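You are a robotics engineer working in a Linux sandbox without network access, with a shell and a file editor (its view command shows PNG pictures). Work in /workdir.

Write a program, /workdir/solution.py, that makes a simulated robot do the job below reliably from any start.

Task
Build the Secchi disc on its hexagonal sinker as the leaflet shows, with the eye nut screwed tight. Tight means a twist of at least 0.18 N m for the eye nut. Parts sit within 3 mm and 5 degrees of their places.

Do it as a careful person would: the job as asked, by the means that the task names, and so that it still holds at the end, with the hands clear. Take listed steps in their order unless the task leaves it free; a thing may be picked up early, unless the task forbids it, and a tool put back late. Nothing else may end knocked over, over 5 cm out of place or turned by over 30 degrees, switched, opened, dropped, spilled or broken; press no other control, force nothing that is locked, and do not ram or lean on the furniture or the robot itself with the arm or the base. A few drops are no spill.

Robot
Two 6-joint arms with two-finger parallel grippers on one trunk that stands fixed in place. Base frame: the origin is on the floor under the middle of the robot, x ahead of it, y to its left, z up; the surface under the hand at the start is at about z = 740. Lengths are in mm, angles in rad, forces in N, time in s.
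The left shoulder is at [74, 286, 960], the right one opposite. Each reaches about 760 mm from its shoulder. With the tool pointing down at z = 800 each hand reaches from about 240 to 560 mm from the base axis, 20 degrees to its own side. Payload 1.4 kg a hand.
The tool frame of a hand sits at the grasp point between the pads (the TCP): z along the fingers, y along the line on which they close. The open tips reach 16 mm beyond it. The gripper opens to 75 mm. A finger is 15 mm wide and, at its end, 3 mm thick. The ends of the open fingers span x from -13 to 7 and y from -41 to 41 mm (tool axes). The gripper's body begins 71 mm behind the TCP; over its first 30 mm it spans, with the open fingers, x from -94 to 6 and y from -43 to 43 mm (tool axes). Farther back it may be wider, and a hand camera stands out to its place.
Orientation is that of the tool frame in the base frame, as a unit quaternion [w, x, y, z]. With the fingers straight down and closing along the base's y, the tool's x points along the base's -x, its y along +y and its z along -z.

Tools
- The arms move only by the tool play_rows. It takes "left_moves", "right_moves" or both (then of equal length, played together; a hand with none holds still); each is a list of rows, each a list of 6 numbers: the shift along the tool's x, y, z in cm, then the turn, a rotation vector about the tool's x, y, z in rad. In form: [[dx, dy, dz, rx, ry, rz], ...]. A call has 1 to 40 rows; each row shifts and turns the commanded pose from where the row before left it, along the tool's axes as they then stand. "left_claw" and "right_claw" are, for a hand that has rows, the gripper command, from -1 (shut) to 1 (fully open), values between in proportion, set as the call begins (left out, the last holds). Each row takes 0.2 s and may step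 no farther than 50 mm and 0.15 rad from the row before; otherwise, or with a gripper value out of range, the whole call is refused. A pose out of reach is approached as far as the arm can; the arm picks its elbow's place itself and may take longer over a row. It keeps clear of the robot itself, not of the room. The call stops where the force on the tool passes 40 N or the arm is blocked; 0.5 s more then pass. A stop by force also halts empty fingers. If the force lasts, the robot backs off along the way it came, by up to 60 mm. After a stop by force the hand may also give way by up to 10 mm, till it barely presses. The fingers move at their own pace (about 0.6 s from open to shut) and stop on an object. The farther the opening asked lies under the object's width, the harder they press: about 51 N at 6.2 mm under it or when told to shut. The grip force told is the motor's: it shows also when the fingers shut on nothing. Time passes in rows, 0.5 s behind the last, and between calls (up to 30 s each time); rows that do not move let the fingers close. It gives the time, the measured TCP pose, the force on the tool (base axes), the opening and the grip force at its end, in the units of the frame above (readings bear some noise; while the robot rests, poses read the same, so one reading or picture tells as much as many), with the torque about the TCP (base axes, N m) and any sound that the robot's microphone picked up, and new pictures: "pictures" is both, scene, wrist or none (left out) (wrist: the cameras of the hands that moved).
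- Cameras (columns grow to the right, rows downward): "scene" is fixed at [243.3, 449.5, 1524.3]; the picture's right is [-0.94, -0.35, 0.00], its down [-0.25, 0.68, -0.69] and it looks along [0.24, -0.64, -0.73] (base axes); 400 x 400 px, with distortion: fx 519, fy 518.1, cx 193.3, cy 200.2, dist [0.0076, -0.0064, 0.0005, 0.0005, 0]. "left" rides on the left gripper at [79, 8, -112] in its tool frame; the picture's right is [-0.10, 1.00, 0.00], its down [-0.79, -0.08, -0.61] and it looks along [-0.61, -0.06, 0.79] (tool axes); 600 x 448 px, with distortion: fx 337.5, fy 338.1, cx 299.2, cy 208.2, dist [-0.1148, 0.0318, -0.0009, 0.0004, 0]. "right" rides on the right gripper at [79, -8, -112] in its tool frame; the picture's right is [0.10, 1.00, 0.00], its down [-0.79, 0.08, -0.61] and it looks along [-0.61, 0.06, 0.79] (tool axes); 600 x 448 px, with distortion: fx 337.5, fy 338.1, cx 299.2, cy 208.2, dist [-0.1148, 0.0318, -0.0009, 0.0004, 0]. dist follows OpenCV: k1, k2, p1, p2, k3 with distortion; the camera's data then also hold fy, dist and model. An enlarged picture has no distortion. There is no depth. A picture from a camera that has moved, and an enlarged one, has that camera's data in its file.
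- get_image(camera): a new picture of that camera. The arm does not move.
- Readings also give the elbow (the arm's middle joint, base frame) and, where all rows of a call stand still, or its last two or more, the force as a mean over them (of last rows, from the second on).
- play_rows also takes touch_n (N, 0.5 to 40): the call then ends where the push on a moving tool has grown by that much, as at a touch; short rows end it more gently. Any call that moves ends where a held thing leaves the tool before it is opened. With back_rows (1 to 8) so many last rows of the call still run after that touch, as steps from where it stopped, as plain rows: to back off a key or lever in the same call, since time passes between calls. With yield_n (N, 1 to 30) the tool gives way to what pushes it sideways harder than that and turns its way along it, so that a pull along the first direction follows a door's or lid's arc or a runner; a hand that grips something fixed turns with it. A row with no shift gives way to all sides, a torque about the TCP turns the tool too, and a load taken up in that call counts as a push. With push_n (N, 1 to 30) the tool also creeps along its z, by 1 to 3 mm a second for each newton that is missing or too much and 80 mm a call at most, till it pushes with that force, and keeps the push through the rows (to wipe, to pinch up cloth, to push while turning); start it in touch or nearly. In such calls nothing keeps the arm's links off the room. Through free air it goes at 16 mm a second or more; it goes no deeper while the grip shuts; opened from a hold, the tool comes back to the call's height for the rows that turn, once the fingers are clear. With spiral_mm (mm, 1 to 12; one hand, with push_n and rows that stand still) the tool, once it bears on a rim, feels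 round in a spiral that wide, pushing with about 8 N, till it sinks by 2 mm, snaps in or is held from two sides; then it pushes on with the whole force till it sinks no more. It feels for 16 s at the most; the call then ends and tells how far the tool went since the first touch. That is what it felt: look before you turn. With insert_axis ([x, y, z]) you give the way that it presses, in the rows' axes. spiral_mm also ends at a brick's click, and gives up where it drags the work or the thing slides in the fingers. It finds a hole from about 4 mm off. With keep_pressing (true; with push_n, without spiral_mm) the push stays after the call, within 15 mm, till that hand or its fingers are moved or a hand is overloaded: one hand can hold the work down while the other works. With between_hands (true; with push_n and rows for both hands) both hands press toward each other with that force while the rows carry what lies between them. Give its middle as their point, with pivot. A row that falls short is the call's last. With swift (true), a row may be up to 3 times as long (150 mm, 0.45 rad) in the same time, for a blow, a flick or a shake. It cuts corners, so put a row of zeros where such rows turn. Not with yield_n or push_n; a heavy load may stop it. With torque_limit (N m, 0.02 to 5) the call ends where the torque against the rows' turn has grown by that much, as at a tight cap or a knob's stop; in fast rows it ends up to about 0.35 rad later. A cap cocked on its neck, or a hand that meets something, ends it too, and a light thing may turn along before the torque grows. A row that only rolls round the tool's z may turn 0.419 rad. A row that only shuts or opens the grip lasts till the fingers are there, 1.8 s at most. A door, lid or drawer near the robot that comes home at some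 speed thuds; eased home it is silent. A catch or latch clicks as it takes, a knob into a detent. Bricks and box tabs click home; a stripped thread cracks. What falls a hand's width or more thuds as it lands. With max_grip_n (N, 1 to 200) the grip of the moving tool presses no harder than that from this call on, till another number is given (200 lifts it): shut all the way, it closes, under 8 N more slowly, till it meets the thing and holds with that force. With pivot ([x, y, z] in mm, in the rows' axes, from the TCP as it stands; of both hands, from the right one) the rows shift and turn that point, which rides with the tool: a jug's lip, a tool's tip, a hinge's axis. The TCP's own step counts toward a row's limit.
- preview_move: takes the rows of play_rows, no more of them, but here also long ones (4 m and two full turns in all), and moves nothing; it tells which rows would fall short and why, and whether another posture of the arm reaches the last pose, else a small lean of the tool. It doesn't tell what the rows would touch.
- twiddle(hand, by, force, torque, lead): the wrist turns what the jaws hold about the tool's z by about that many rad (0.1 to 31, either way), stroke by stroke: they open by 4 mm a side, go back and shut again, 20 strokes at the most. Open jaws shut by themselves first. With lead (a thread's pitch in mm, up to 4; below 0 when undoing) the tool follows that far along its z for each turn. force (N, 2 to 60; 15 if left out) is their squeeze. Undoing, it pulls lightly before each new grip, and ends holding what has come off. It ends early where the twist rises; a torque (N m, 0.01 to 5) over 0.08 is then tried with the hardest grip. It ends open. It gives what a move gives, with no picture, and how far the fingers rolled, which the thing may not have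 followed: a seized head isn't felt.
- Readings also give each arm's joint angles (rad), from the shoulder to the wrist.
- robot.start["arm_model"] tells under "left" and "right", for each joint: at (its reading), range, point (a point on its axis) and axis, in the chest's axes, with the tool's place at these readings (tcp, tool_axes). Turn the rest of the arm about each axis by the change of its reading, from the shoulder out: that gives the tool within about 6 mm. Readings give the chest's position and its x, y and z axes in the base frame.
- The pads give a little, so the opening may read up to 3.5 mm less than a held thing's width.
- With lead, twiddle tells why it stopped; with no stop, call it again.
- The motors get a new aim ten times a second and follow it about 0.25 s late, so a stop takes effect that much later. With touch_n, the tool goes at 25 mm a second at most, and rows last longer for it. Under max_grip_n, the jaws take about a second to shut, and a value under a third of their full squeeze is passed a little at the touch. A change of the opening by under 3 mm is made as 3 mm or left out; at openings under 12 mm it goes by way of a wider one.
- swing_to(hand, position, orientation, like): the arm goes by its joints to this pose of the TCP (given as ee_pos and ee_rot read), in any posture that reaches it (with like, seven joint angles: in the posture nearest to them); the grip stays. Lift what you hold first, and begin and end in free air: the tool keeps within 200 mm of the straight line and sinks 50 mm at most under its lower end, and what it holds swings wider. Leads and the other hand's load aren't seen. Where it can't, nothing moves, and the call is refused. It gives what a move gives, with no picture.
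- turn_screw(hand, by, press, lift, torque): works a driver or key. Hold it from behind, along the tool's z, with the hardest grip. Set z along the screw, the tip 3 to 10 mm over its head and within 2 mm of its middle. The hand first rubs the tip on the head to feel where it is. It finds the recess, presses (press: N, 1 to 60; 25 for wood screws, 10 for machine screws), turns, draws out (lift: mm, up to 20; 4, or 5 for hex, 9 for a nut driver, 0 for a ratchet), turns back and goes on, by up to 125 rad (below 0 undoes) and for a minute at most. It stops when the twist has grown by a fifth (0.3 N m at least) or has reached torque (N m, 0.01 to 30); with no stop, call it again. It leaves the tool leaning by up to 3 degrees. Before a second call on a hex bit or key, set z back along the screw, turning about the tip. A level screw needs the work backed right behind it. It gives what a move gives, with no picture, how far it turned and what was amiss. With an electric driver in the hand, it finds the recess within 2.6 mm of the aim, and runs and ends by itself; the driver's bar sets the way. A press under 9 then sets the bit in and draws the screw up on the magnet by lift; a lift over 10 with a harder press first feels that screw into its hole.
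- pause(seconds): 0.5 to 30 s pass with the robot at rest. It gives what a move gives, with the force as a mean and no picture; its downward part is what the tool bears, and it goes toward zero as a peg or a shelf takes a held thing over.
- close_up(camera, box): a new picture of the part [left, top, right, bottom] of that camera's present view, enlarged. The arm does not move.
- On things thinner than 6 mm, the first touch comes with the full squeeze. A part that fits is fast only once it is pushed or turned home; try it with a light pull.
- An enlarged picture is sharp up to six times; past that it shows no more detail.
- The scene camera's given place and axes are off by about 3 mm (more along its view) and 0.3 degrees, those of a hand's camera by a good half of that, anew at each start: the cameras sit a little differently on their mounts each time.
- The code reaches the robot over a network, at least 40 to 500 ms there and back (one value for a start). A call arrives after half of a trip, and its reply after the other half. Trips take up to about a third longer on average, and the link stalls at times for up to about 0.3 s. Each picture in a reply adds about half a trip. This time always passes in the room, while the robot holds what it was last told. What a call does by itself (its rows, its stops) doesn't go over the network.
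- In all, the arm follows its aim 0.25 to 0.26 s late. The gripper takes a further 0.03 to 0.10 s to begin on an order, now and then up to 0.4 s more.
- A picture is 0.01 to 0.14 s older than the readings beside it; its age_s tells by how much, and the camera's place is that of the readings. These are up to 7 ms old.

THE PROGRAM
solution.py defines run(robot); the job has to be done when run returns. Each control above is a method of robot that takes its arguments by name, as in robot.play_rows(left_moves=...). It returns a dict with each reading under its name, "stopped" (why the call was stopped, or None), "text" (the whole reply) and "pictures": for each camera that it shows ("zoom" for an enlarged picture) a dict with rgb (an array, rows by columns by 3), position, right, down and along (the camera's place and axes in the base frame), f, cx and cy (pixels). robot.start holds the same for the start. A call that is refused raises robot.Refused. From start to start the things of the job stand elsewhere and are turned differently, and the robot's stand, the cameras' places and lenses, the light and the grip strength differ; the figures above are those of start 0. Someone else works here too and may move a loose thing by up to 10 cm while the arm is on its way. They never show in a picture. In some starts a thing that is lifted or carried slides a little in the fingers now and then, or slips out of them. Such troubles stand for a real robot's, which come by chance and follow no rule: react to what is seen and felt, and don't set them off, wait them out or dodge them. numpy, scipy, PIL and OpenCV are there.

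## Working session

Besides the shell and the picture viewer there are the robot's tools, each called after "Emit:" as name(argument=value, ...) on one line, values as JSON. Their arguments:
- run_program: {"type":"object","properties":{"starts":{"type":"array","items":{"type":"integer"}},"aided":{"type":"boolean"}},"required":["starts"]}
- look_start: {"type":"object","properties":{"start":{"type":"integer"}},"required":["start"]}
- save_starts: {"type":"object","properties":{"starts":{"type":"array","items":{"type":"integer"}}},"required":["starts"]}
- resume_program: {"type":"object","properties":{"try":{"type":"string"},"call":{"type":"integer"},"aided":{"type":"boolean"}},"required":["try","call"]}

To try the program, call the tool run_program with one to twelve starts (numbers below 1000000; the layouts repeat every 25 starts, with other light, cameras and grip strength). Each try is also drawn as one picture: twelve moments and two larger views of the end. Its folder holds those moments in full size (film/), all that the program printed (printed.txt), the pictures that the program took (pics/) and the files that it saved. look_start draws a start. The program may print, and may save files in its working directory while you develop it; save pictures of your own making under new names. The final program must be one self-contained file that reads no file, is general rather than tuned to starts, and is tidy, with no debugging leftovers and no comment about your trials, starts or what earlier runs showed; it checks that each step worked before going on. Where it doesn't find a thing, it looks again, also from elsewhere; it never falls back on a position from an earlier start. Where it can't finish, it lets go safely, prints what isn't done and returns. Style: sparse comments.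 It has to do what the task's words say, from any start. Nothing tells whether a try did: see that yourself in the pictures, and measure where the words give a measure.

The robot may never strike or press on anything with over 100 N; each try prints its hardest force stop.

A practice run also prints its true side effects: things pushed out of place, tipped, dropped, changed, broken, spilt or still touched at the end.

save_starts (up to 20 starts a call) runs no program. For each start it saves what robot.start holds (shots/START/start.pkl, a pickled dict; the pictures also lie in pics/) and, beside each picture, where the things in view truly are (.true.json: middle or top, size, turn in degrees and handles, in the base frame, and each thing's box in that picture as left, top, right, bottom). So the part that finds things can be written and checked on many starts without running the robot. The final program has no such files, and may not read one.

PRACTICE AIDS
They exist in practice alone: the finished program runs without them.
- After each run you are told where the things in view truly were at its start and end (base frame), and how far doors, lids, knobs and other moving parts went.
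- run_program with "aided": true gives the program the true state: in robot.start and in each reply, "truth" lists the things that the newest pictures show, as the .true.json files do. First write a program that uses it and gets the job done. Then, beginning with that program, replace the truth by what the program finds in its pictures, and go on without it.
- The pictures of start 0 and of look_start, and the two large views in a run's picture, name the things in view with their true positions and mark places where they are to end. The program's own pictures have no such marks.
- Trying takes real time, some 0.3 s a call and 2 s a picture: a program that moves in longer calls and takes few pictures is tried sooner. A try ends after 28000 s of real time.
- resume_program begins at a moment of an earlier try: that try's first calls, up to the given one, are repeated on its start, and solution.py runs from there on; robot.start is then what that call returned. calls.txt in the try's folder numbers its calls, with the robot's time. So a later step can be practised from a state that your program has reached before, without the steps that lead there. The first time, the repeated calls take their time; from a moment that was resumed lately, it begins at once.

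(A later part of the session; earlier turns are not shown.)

View /workdir/m282.png

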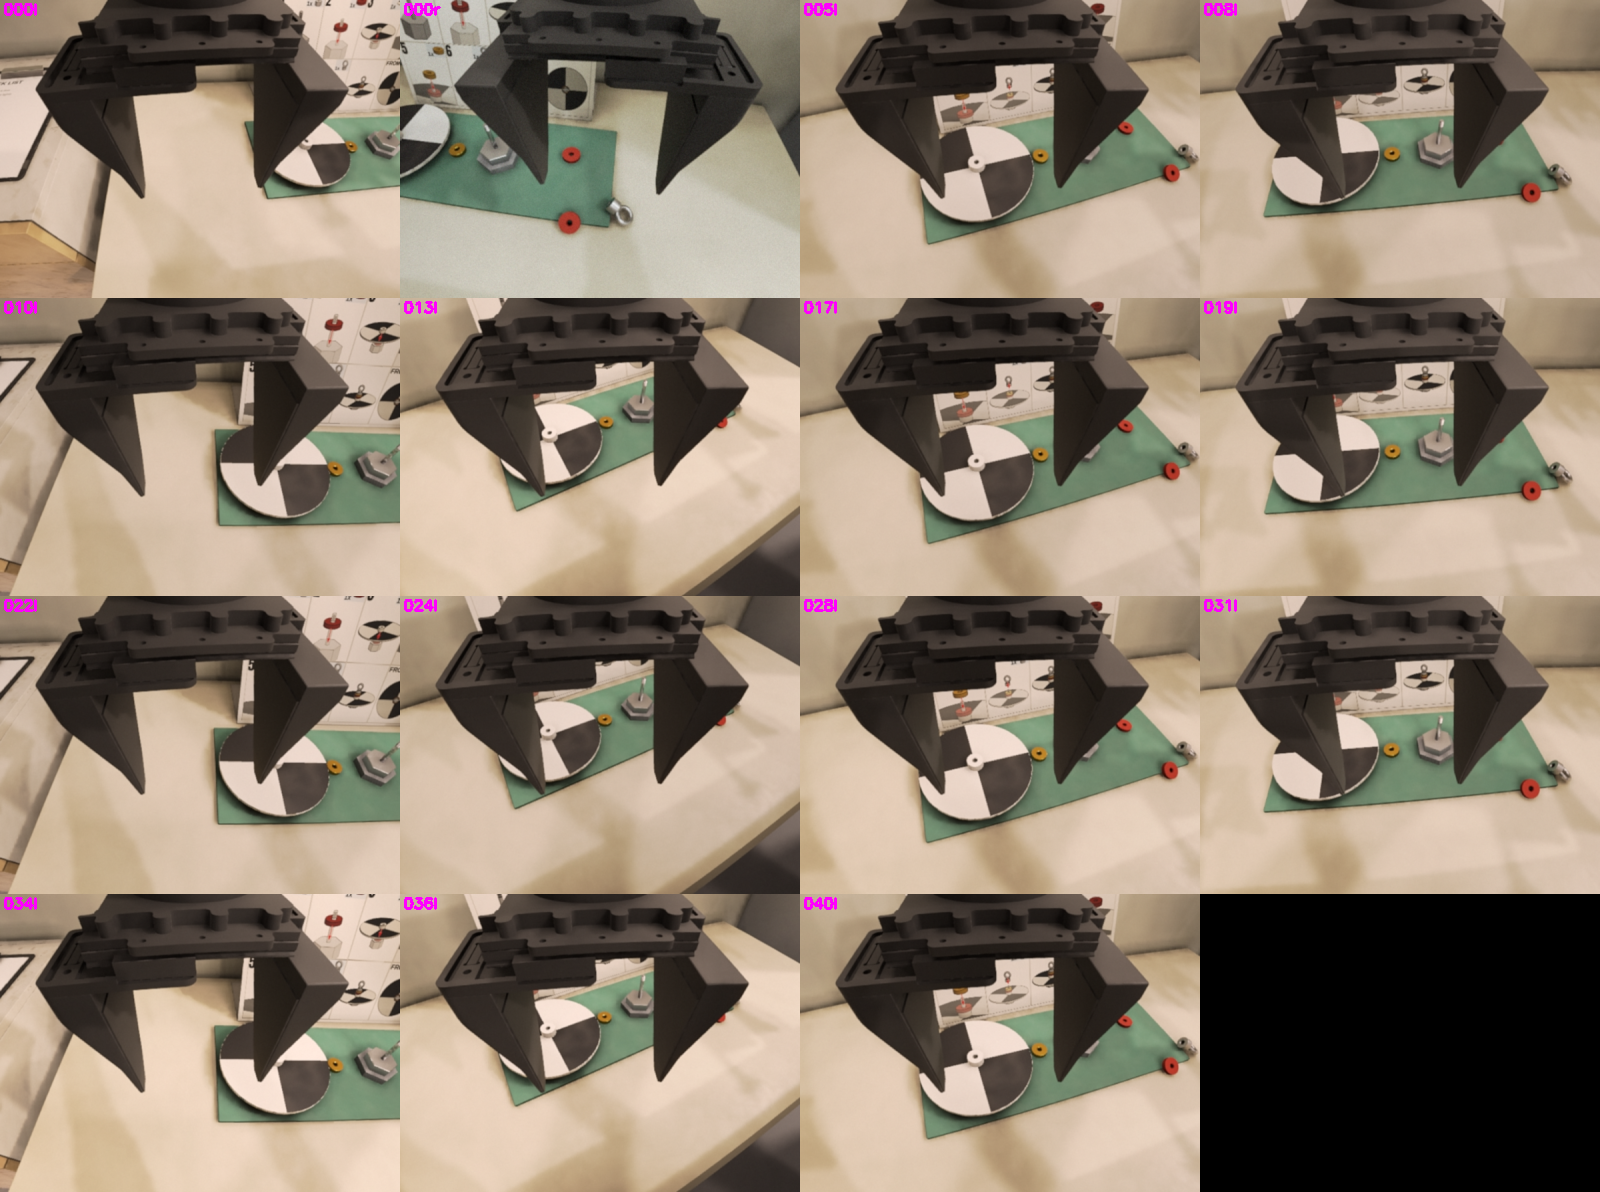

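View /workdir/m.png

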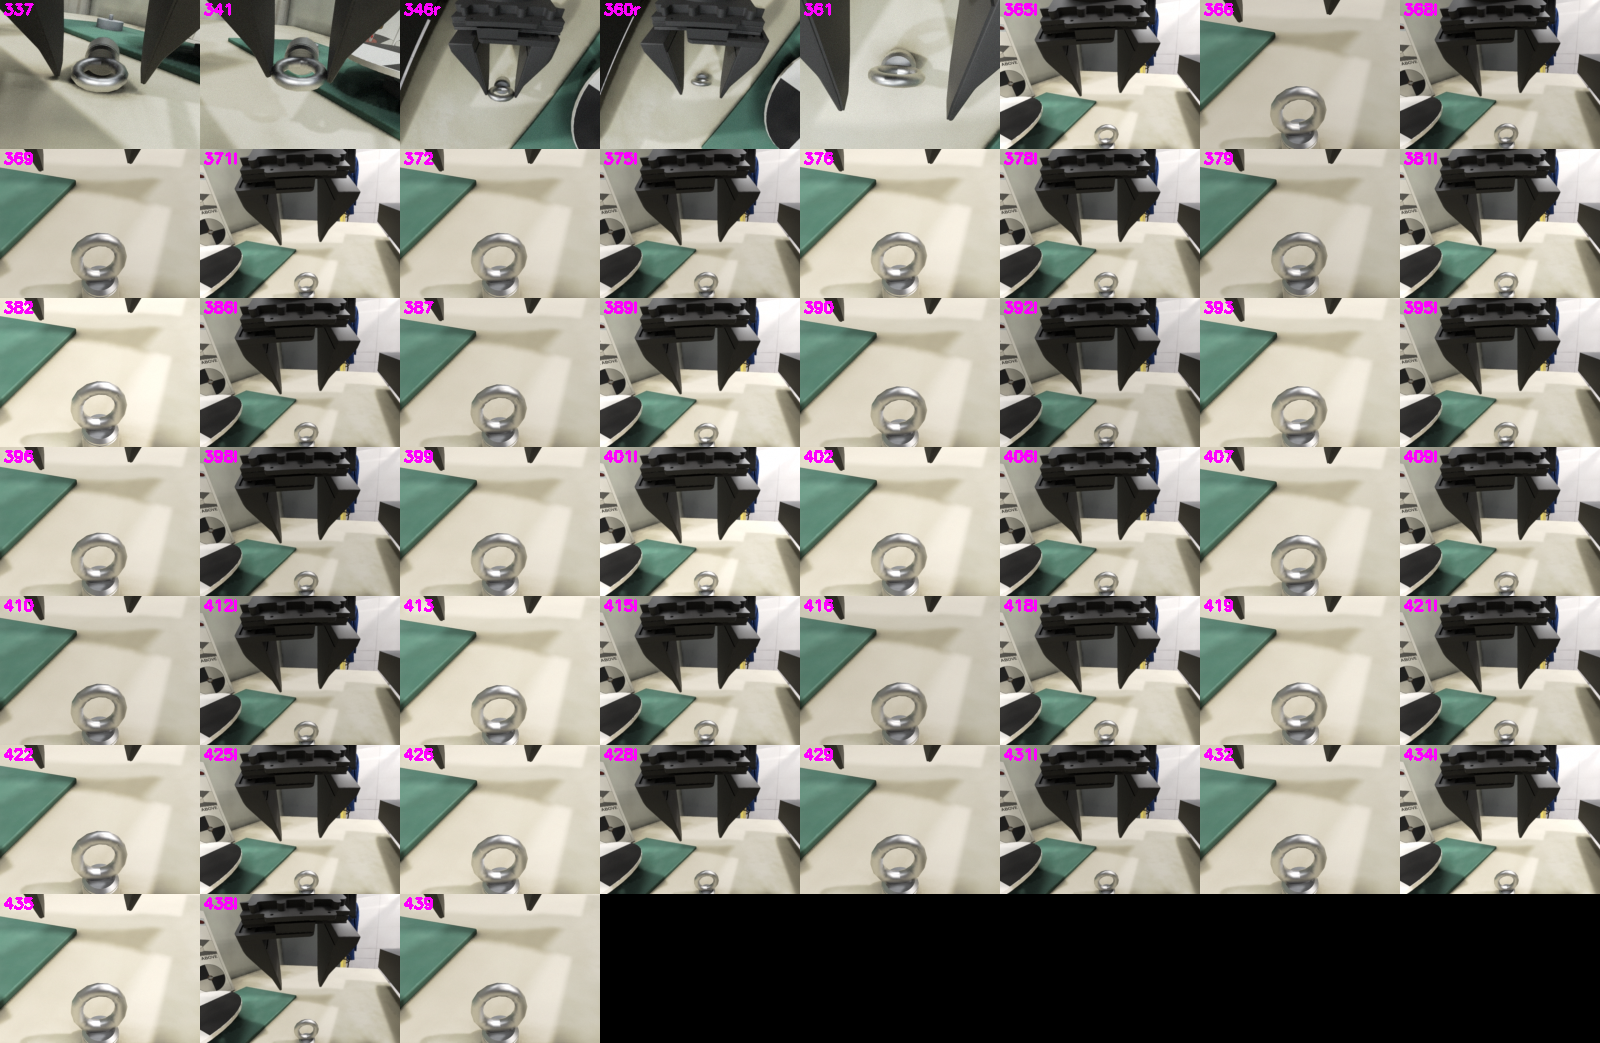

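```bash
cd /workdir && ls && wc -l dev/*.py solution.py && cat mk.sh && ls runs | tail -30
```

```text
__pycache__
body.py
body2.py
body3.py
body4.py
body5.py
build.sh
ct.py
dev
dims.py
dv.py
dy.py
dy2.py
ed.py
f1.txt
f2.txt
fake.py
gt.py
gt32.pkl
gt57.pkl
gt7.pkl
ht.py
ht2.py
kin0.py
kp.py
lay.py
m.png
m236.png
m237.png
m282.png
m_left.png
m_right.png
m_scene.png
mc.py
mc2.py
mc3.py
mk.sh
mont.py
mt.py
mt2.py
mt3.py
nt.py
nt2.py
off.py
old
pics
r1.txt
r2.txt
reg.py
runs
sheet.py
shots
sm.sh
solution.py
sq.py
sq2.py
start0
t.py
t1.py
t2.py
t255.py
t3.py
t4.py
tab.py
   237 dev/arm.py
   256 dev/bench.py
    72 dev/cam.py
    94 dev/dbg.py
    16 dev/exp.py
   184 dev/fit.py
   504 dev/job.py
   101 dev/kin.py
   159 dev/parts.py
   228 dev/plan.py
   106 dev/shapes.py
  1824 solution.py
  3781 total
#!/bin/bash
# mk.sh -> dev build ;  mk.sh resume RUNDIR CALL -> dev build with a checkpoint ; mk.sh final -> stripped build
cd /workdir
M="kin cam fit shapes parts arm bench plan job"
if [ "$1" = final ]; then for m in $M; do cat dev/$m.py; done | grep -v '# dbg$' > solution.py
else for m in $M dbg; do cat dev/$m.py; done > solution.py; fi
if [ "$1" = resume ]; then python3 -c "
import pickle,base64;print('RESUME =',base64.b64encode(pickle.load(open('runs/$2/ck.pkl','rb'))[$3]))" >> solution.py; fi
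python3 -c "import ast;ast.parse(open('solution.py').read())"
037_start258
037_start259
038_start248
038_start252
038_start255
038_start256
039_start260
039_start261
039_start262
039_start263
039_start264
039_start265
039_start266
039_start267
039_start268
039_start269
039_start270
039_start280
040_start271
040_start272
040_start273
040_start274
040_start275
040_start276
040_start277
040_start278
040_start279
040_start281
040_start282
040_start284
```

```bash
cd /workdir && cat dev/cam.py dev/bench.py
```

```text
def camera_axes(pic):
    u, _, vt = np.linalg.svd(np.array([pic['right'], pic['down'], pic['along']], float).T)
    return u @ vt


class View:
    """A picture with its camera; the columns of R are the camera's right, down and along."""

    def __init__(self, pic):
        self.rgb = np.ascontiguousarray(pic['rgb'])
        self.h, self.w = self.rgb.shape[:2]
        self.R, self.t = camera_axes(pic), np.array(pic['position'], float)
        self.f = np.array([pic['f'], pic.get('fy', pic['f'])], float)
        self.c = np.array([pic['cx'], pic['cy']], float)
        self.dist = np.array(pic.get('dist', np.zeros(5)), float)
        self.smooth = cv2.GaussianBlur(self.rgb.astype(np.float32), (0, 0), 0.8)
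        self.hidden = np.zeros((self.h, self.w), np.uint8)

    def pixels(self, C):
        """Pixels of points given in the camera's axes."""
        z = np.maximum(C[..., 2], 1.0)
        x, y = C[..., 0] / z, C[..., 1] / z
        k1, k2, p1, p2, _ = self.dist
        r2 = np.minimum(x * x + y * y, 2.0)
        g = 1 + k1 * r2 + k2 * r2 * r2
        xd = x * g + 2 * p1 * x * y + p2 * (r2 + 2 * x * x)
        yd = y * g + p1 * (r2 + 2 * y * y) + 2 * p2 * x * y
        return np.stack([xd, yd], -1) * self.f + self.c

    def project(self, X):
        return self.pixels((np.asarray(X, float) - self.t) @ self.R)

    def rays(self, uv):
        uv = np.asarray(uv, float)
        ones = np.ones_like(uv[..., :1])
        xy = (uv - self.c) / self.f
        for _ in range(8 if self.dist.any() else 0):
            xy = xy + (uv - self.pixels(np.concatenate([xy, ones], -1))) / self.f
        return np.concatenate([xy, ones], -1) @ self.R.T

    def on_level(self, uv, z):
        d = self.rays(uv)
        return self.t + d * ((z - self.t[2]) / np.minimum(d[..., 2:], -1e-6))

    def sees(self, X, margin=3):
        """Which points lie in the picture, clear of what is marked as hidden."""
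        C = (np.asarray(X, float) - self.t) @ self.R
        u, v = np.moveaxis(np.rint(np.clip(self.pixels(C), -1e4, 1e4)).astype(int), -1, 0)
        ok = (C[..., 2] > 20) & (u >= margin) & (u < self.w - margin) & (v >= margin) & (v < self.h - margin)
        return ok & (self.hidden[np.clip(v, 0, self.h - 1), np.clip(u, 0, self.w - 1)] == 0)

    def hide(self, X, grow=0, mask=None, value=1):
        """Marks the convex hull of these points as hidden, or paints it into another mask."""
        X, mask = np.asarray(X, float), self.hidden if mask is None else mask
        X = X[(X - self.t) @ self.R[:, 2] > 10]
        if len(X) > 2:
            hull = cv2.convexHull(np.rint(np.clip(self.project(X), -2e4, 2e4)).astype(np.int32))
            cv2.fillConvexPoly(mask, hull, value)
            if grow:
                cv2.polylines(mask, [hull], True, value, 2 * grow)

    def scale(self, X):
        """Pixels to a millimetre at this point."""
        return self.f[0] / max((X - self.t) @ self.R[:, 2], 20.0)


def sample(image, uv):
    """Bilinear values of an image at an (n, m, 2) array of pixels."""
    uv = uv.astype(np.float32)
    return cv2.remap(image, uv[..., 0], uv[..., 1], cv2.INTER_LINEAR, borderMode=cv2.BORDER_REPLICATE)


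COVERED = 135.0  # a part nearer to the stud than this can't be taken once the disc is on
SURE, GOOD = 0.6, 0.75  # shares of a shape that lie on edges
DISC_LEAD = 0.052  # screwing the nut on drags the disc round by about this much
TIGHT = 0.5  # N m as read, which takes in the joints' friction


def green_votes(view, step):
    """Rays on a grid over the picture, each with +1 where it meets green and -1 elsewhere."""
    v, u = np.mgrid[3:view.h:step, 3:view.w:step].reshape(2, -1)
    r, g, _ = view.smooth[v, u].T
    rays = view.rays(np.stack([u, v], 1))
    keep = (view.hidden[v, u] == 0) & (rays[:, 2] < -0.2)
    return rays[keep], np.where(g - r > 0.17 * (g + 15), 1.0, -1.0)[keep]


class Bench:
    """What is where: the loose parts, and the stack on the sinker."""

    def __init__(self):
        self.cushions = [Ring('cushion', 17.0, 8.0, RED, 20) for _ in range(2)]
        self.disc, self.collar, self.nut = Disc(), Ring('collar', 15.0, 9.0, YELLOW, 30), Nut()
        self.disc.put(np.eye(3), STAND_AT + (STAND_H + Disc.foot) * UP)
        self.parts = [self.disc, *self.cushions, self.collar, self.nut]
        self.stack, self.leaflet = [], np.array([LEAFLET_X, 0.0, TABLE])

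    @property
    def held(self):
        return next((part for part in self.parts if part.hand is not None), None)

    def top(self):
        return HEX_H + sum(part.height for part in self.stack if part is not self.nut)

    def loose(self):
        return [part for part in self.parts if part not in self.stack and part is not self.held]

    def next_part(self):
        rest = [part for part in (*self.cushions, self.collar, self.nut) if part not in self.stack]
        if len(self.stack) == 1:
            return self.disc
        return min(rest[:-2], key=lambda part: np.inf if part.t is None else np.linalg.norm(part.t[:2]), default=rest[0])

    def seated(self, part):
        """Whether a part sits on top of the stack; the nut may be anywhere on its thread."""
        if part.t is None or part.hand is not None:
            return False
        x, y, z = part.sole() - self.top() * UP
        if part is self.nut and part.steady:
            return np.hypot(x, y) < 10 and z > -10
        turn = wrap(2 * (yaw_of(part.R) - DISC_LEAD)) / 2 if part is self.disc else 0
        level = part.R[2, 2] > np.cos(0.12)
        return np.hypot(x, y) < 3 and -3 < z < (11 if part is self.nut else 3) and level and abs(turn) < 0.025

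    def on_disc(self, part):
        disc = self.disc
        if part in (None, disc, self.held) or disc.t is None:
            return False
        x, y, z = (part.t - disc.t) @ disc.R
        return bool(np.hypot(x, y) < Disc.r and z > Disc.face)

    def room(self, P, *but):
        """The distance from these points to all but the table and the board."""
        others = [part.distance(P) for part in self.parts if part.t is not None and part not in (*but, self.held)]
        return np.min([fixture_depth(P), backdrop_depth(P, self.leaflet)] + others, 0)

    def shift_leaflet(self, X):
        """Takes the leaflet, whose place varies, to stand a little farther from X; tells whether it may."""
        if self.leaflet[0] > LEAFLET_X + 12 or backdrop_depth(X, self.leaflet) > 110:
            return False
        self.leaflet = self.leaflet + [5, -35 * np.sign(X[1]), 0]
        return True

    def landmarks(self, eye):
        """The edges of all that has a fixed place on the board."""
        disc, rings = self.disc, [part for part in self.stack if isinstance(part, Ring)]
        E = [board_edges(eye), sinker_edges(eye)] + [stud_edges(eye, self.top())] * (self.nut not in self.stack)
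        E = np.concatenate(E + [ring.placed_edges(eye)[::2] for ring in rings])
        if disc.t is not None:
            E = E[disc.crossing(eye, E[:, :3] - eye) > 1]
            E = np.r_[E, disc.placed_edges(eye)] if disc.steady else E
        for ring in rings:
            E = E[unhidden(E[:, :3], eye, ring.distance)]
        return E

    def green_depth(self, eye, rays):
        """How far inside the board's open green each ray lands."""
        def level(z):
            return eye + rays * ((z - eye[..., 2:]) / np.minimum(rays[..., 2:], -1e-3))
        depth = np.minimum(-off_board(level(-2)), np.linalg.norm(level(9)[..., :2], axis=-1) - 38)
        if self.disc.t is None:
            return depth
        return np.minimum(depth, np.linalg.norm((level(self.disc.t[2] + Disc.face) - self.disc.t)[..., :2], axis=-1) - Disc.r)

    def guess_board(self, arm, pic):
        """Lays the board on the green in a picture, wherever and however turned that is."""
        view = arm.adopt(pic)
        rays, vote = green_votes(view, 14)
        if (vote > 0).sum() < 25:
            return False
        hits = view.t - rays[vote > 0] * (view.t[2] / rays[vote > 0, 2:])
        shifts = np.median(hits, 0) + np.mgrid[-240:241:20, -240:241:20, 0:1].reshape(3, -1).T
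        found = []
        for turn in np.radians(np.arange(-80, 81, 8)):
            merit = np.tanh(self.green_depth(((view.t - shifts) @ rz(turn))[:, None], rays @ rz(turn)) / 15) @ vote
            found.append((merit.max(), turn, *shifts[merit.argmax()]))
        _, turn, *shift = max(found)
        arm.correct(np.r_[arm.error[:BOARD.start], arm.to_base(np.array(shift), np.eye(3))[0][:2], arm.error[BOARD][2] + turn])
        return True

    def rough_fit(self, view, S):
        """The turn and shift, of covariance S, that lay the board on the green in a picture."""
        rays, vote = green_votes(view, 7)
        L = np.linalg.cholesky(S)

        def cost(z, soft):
            x = L @ z
            R = rot(x[:3])
            return z @ z - 0.25 * soft ** -0.5 * vote @ np.tanh(self.green_depth((view.t - x[3:]) @ R, rays @ R) / soft)
        z = np.zeros(6)
        for soft in (15, 4):
            z = minimize(cost, z, args=(soft,), method='L-BFGS-B', options=dict(eps=1e-3, maxiter=40)).x
        return L @ z

    def calibrate(self, arm, pic, slid=0.0, support=0.4, count=30):
        """Corrects the arm's pose by the board's edges in a picture of its camera, if they fit that well; gives the fit."""
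        view, best = self.view(arm, pic), None
        for rough, slid, gain in ((False, slid, 0), (True, slid, 0.05), (True, 1.0, 0.15)):
            A, S, cov = arm.doubt(slid)
            if rough or np.sqrt(np.diag(S))[3:].max() < 4:
                reaches, start = ((9, 7, 5), self.rough_fit(view, S)) if rough else ((), None)
                fit = Fit(view, self.landmarks, np.eye(3), np.zeros(3), S, reaches + (4, 3, 2, 1.5, 1), start)
                log('cal', arm.name, int(rough), slid, np.degrees(fit.x[:3]), fit.x[3:], np.sqrt(np.diag(S))[3:], round(fit.support, 2), round(fit.count))  # dbg
                if best is None or fit.support > best[0].support + gain:
                    best = fit, A, S, cov
                if best[0].support > max(SURE, support) or fit.count < 75:
                    break
        keep('cal', view, None, best[0])  # dbg
        if best[0].meets(support, count):
            arm.learn(*best)
        return best[0]

    def view(self, arm, pic):
        view = arm.adopt(pic)
        if self.held is not None:
            view.hide(self.held.outline(), 4)
        return view

    def signs(self, view, part):
        """Where the picture looks like this part, apart from what other things account for."""
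        signs = part.signs(view).astype(np.uint8)
        known = [drum(SOCKET_R + 2, -1, SOCKET_H), drum(HEX_R + 2, 0, HEX_H + 1), drum(STUD_R + 2, 0, STUD_H + 2)]
        known += [other.outline() for other in self.parts if other.t is not None and other not in (part, self.disc)]
        if part is self.nut:
            coloured = (self.collar.signs(view) | self.cushions[0].signs(view)).astype(np.uint8)
            signs[cv2.dilate(cv2.erode(coloured, np.ones((3, 3))), np.ones((13, 13))) > 0] = 0
            known.append(drum(STAND_R + 3, 0, PIN_H) + STAND_AT)
            if self.disc.t is not None:
                known.append(drum(Disc.hub + 2, Disc.face, Disc.height - Disc.foot) @ self.disc.R.T + self.disc.t)
            E = self.landmarks(view.t)
            for P, T in zip(E[:, :3], E[:, 3:6]):
                if view.sees(P, -20):
                    ends = np.rint(view.project([P - 22 * T, P + 22 * T])).astype(int)
                    cv2.line(signs, tuple(ends[0]), tuple(ends[1]), 0, int(5 + 5 * view.scale(P)))
        for X in known:
            view.hide(X, 3, signs, 0)
        return signs * (cv2.dilate(view.hidden, np.ones((7, 7))) == 0)

    def surface(self, view, uv, lift):
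        """The point of the disc, board or table under what is seen at uv, `lift` mm above it."""
        ray = view.rays(uv)
        k = np.inf if self.disc.t is None or self.disc is self.held else self.disc.crossing(view.t - lift * UP, ray)
        if k < np.inf:
            return view.t + k * ray - (lift - 2) * UP
        X = view.on_level(uv, lift)
        return view.on_level(uv, lift + (TABLE if off_board(X) > 0 else 0)) - lift * UP

    def spots(self, view, part):
        """The likeliest pixels of a part in a picture."""
        grid = np.mgrid[-330:WALL_X - 30:2, -520:460:2, 4:5][..., 0].transpose(1, 2, 0)
        uv = view.project(grid)
        level = sample(self.signs(view, part).astype(np.float32), uv) * view.sees(grid)
        level = cv2.GaussianBlur(level * (backdrop_depth(grid, self.leaflet) > 10), (0, 0), part.size / 5)
        peaks = np.argwhere((level == cv2.dilate(level, np.ones((21, 21)))) & (level > 0.1))
        spots = [uv[i, j] for i, j in sorted(peaks, key=lambda ij: -level[tuple(ij)])[:3]]
        if part is self.disc and view.sees(np.r_[part.last_seen[:2], 20]):
            spots.insert(0, view.project(np.r_[part.last_seen[:2], 20]))
        return spots

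    def gone(self, view, part):
        """Whether the picture shows a part's place without the part."""
        X = part.t + 0.7 * (part.outline() - part.t)
        if not view.sees(X).all():
            return False
        inside = np.zeros_like(view.hidden)
        view.hide(X, 0, inside)
        return part.signs(view)[inside > 0].mean() < 0.08

    def cover(self, view, part, X):
        """Masks what stands between the camera and a part at X."""
        disc = self.disc
        if part is not disc and disc.t is not None and (X - disc.t) @ disc.R[:, 2] < Disc.face - 3:
            view.hide(disc.outline(), 2)
        if np.linalg.norm(view.t[:2] - X[:2]) > np.linalg.norm(view.t[:2]) + 20:
            for hull in (drum(SOCKET_R - 2, 0, SOCKET_H), drum(HEX_R, 0, HEX_H), drum(STUD_R, 0, STUD_H)):
                view.hide(hull)
        for other in self.loose():
            if other not in (part, disc) and other.t is not None and view.scale(other.t) > 1.04 * view.scale(X):
                for hull in other.hulls():
                    view.hide(hull, int(1.5 * view.scale(other.t)))
        return view

    def identify(self, view, part, X, best=None):
        """Looks for a part round the point X of the surface; gives the best fit, if any."""
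        def lay(R, t, uv):
            lifts = np.arange(-9, 14, 0.5)
            places = np.array([view.on_level(uv, t[2] + lift) for lift in lifts])
            P = part.skin @ R.T + places[:, None]
            gaps = (P[..., 2] - X[2] if X[2] > 1 else np.minimum(floor_depth(P), stand_depth(P))).min(1)
            return places[np.argmin(np.abs(gaps) + 0.1 * np.abs(lifts))]
        uv, middle = view.project(X + 8 * UP), part.skin.mean(0)
        poses = [(R, view.on_level(uv, z + R[2] @ middle) - R @ middle) for R, z in part.rests(X)]
        return hunt(view, part.edges, poses, max(16, 0.55 * part.size), [0.15, 0.15, 0.15, 3, 3, 2.5], lay, best)

    def on_stud(self, view, part, best=None):
        """Looks for a part anywhere on the free length of the stud."""
        turns = [R for R, _ in part.rests(np.array([-50.0, 0, 0])) if R[2, 2] > 0.999]
        poses = [(R, (z + part.foot) * UP) for R in turns for z in np.arange(self.top(), STUD_H + 1, 4.0)]
        return hunt(view, part.edges, poses, 3, [0.06, 0.06, 0.12, 1.2, 1.2, 3], lambda R, t, uv: t, best)

    def refit(self, view, part):
        """Fits a lying part where it was known to be, or else nearby."""
        fit = Fit(view, part.edges, part.R, part.t, [0.06, 0.06, 0.1, 2.5, 2.5, 1.2], (4, 3, 2, 1.2, 0.7, 0.5))
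        if fit.support > GOOD:
            return fit
        if np.linalg.norm(part.t[:2]) < 8:
            return self.on_stud(view, part, fit)
        return self.identify(view, part, self.surface(view, view.project(part.t), 6), fit)

    def refit_held(self, view, part):
        """Fits a held part, which may have slid between the pads or turned about the line on which they close."""
        R, give = part.hand.R, 0.1 if part is self.nut else 0.02
        T = np.kron(np.eye(2), R)
        cov = T @ np.diag(np.square([give, 0.08, give, 1.5, 0.6, 1.5])) @ T.T
        fit = Fit(view, part.edges, part.R, part.t, cov, (3, 2, 1.2, 0.7, 0.5))
        if fit.support > GOOD:
            return fit
        sight = unit(part.t - view.t)
        starts = [(part.R, part.t)]
        if part is self.nut and part.hand.gap < 15:
            wire = part.t - R[:, 1] * (R[:, 1] @ (part.t - part.hand.p))
            rolls = [rot(a * unit(np.cross(R[:, 1], part.R[:, 1]) + 1e-6)) for a in (-1.5, -1.1, -0.6, 0.6, 1.1, 1.5)]
            starts += [(roll @ part.R, wire + roll @ (part.t - wire)) for roll in rolls]
        poses = [(rot(a * R[:, 1]) @ A, t + d * sight) for A, t in starts
                 for a in np.arange(-0.75, 0.8, 0.125) for d in (-6, 0, 6)]
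        return hunt(view, part.edges, poses, 10, 3 * cov, None, fit)
```

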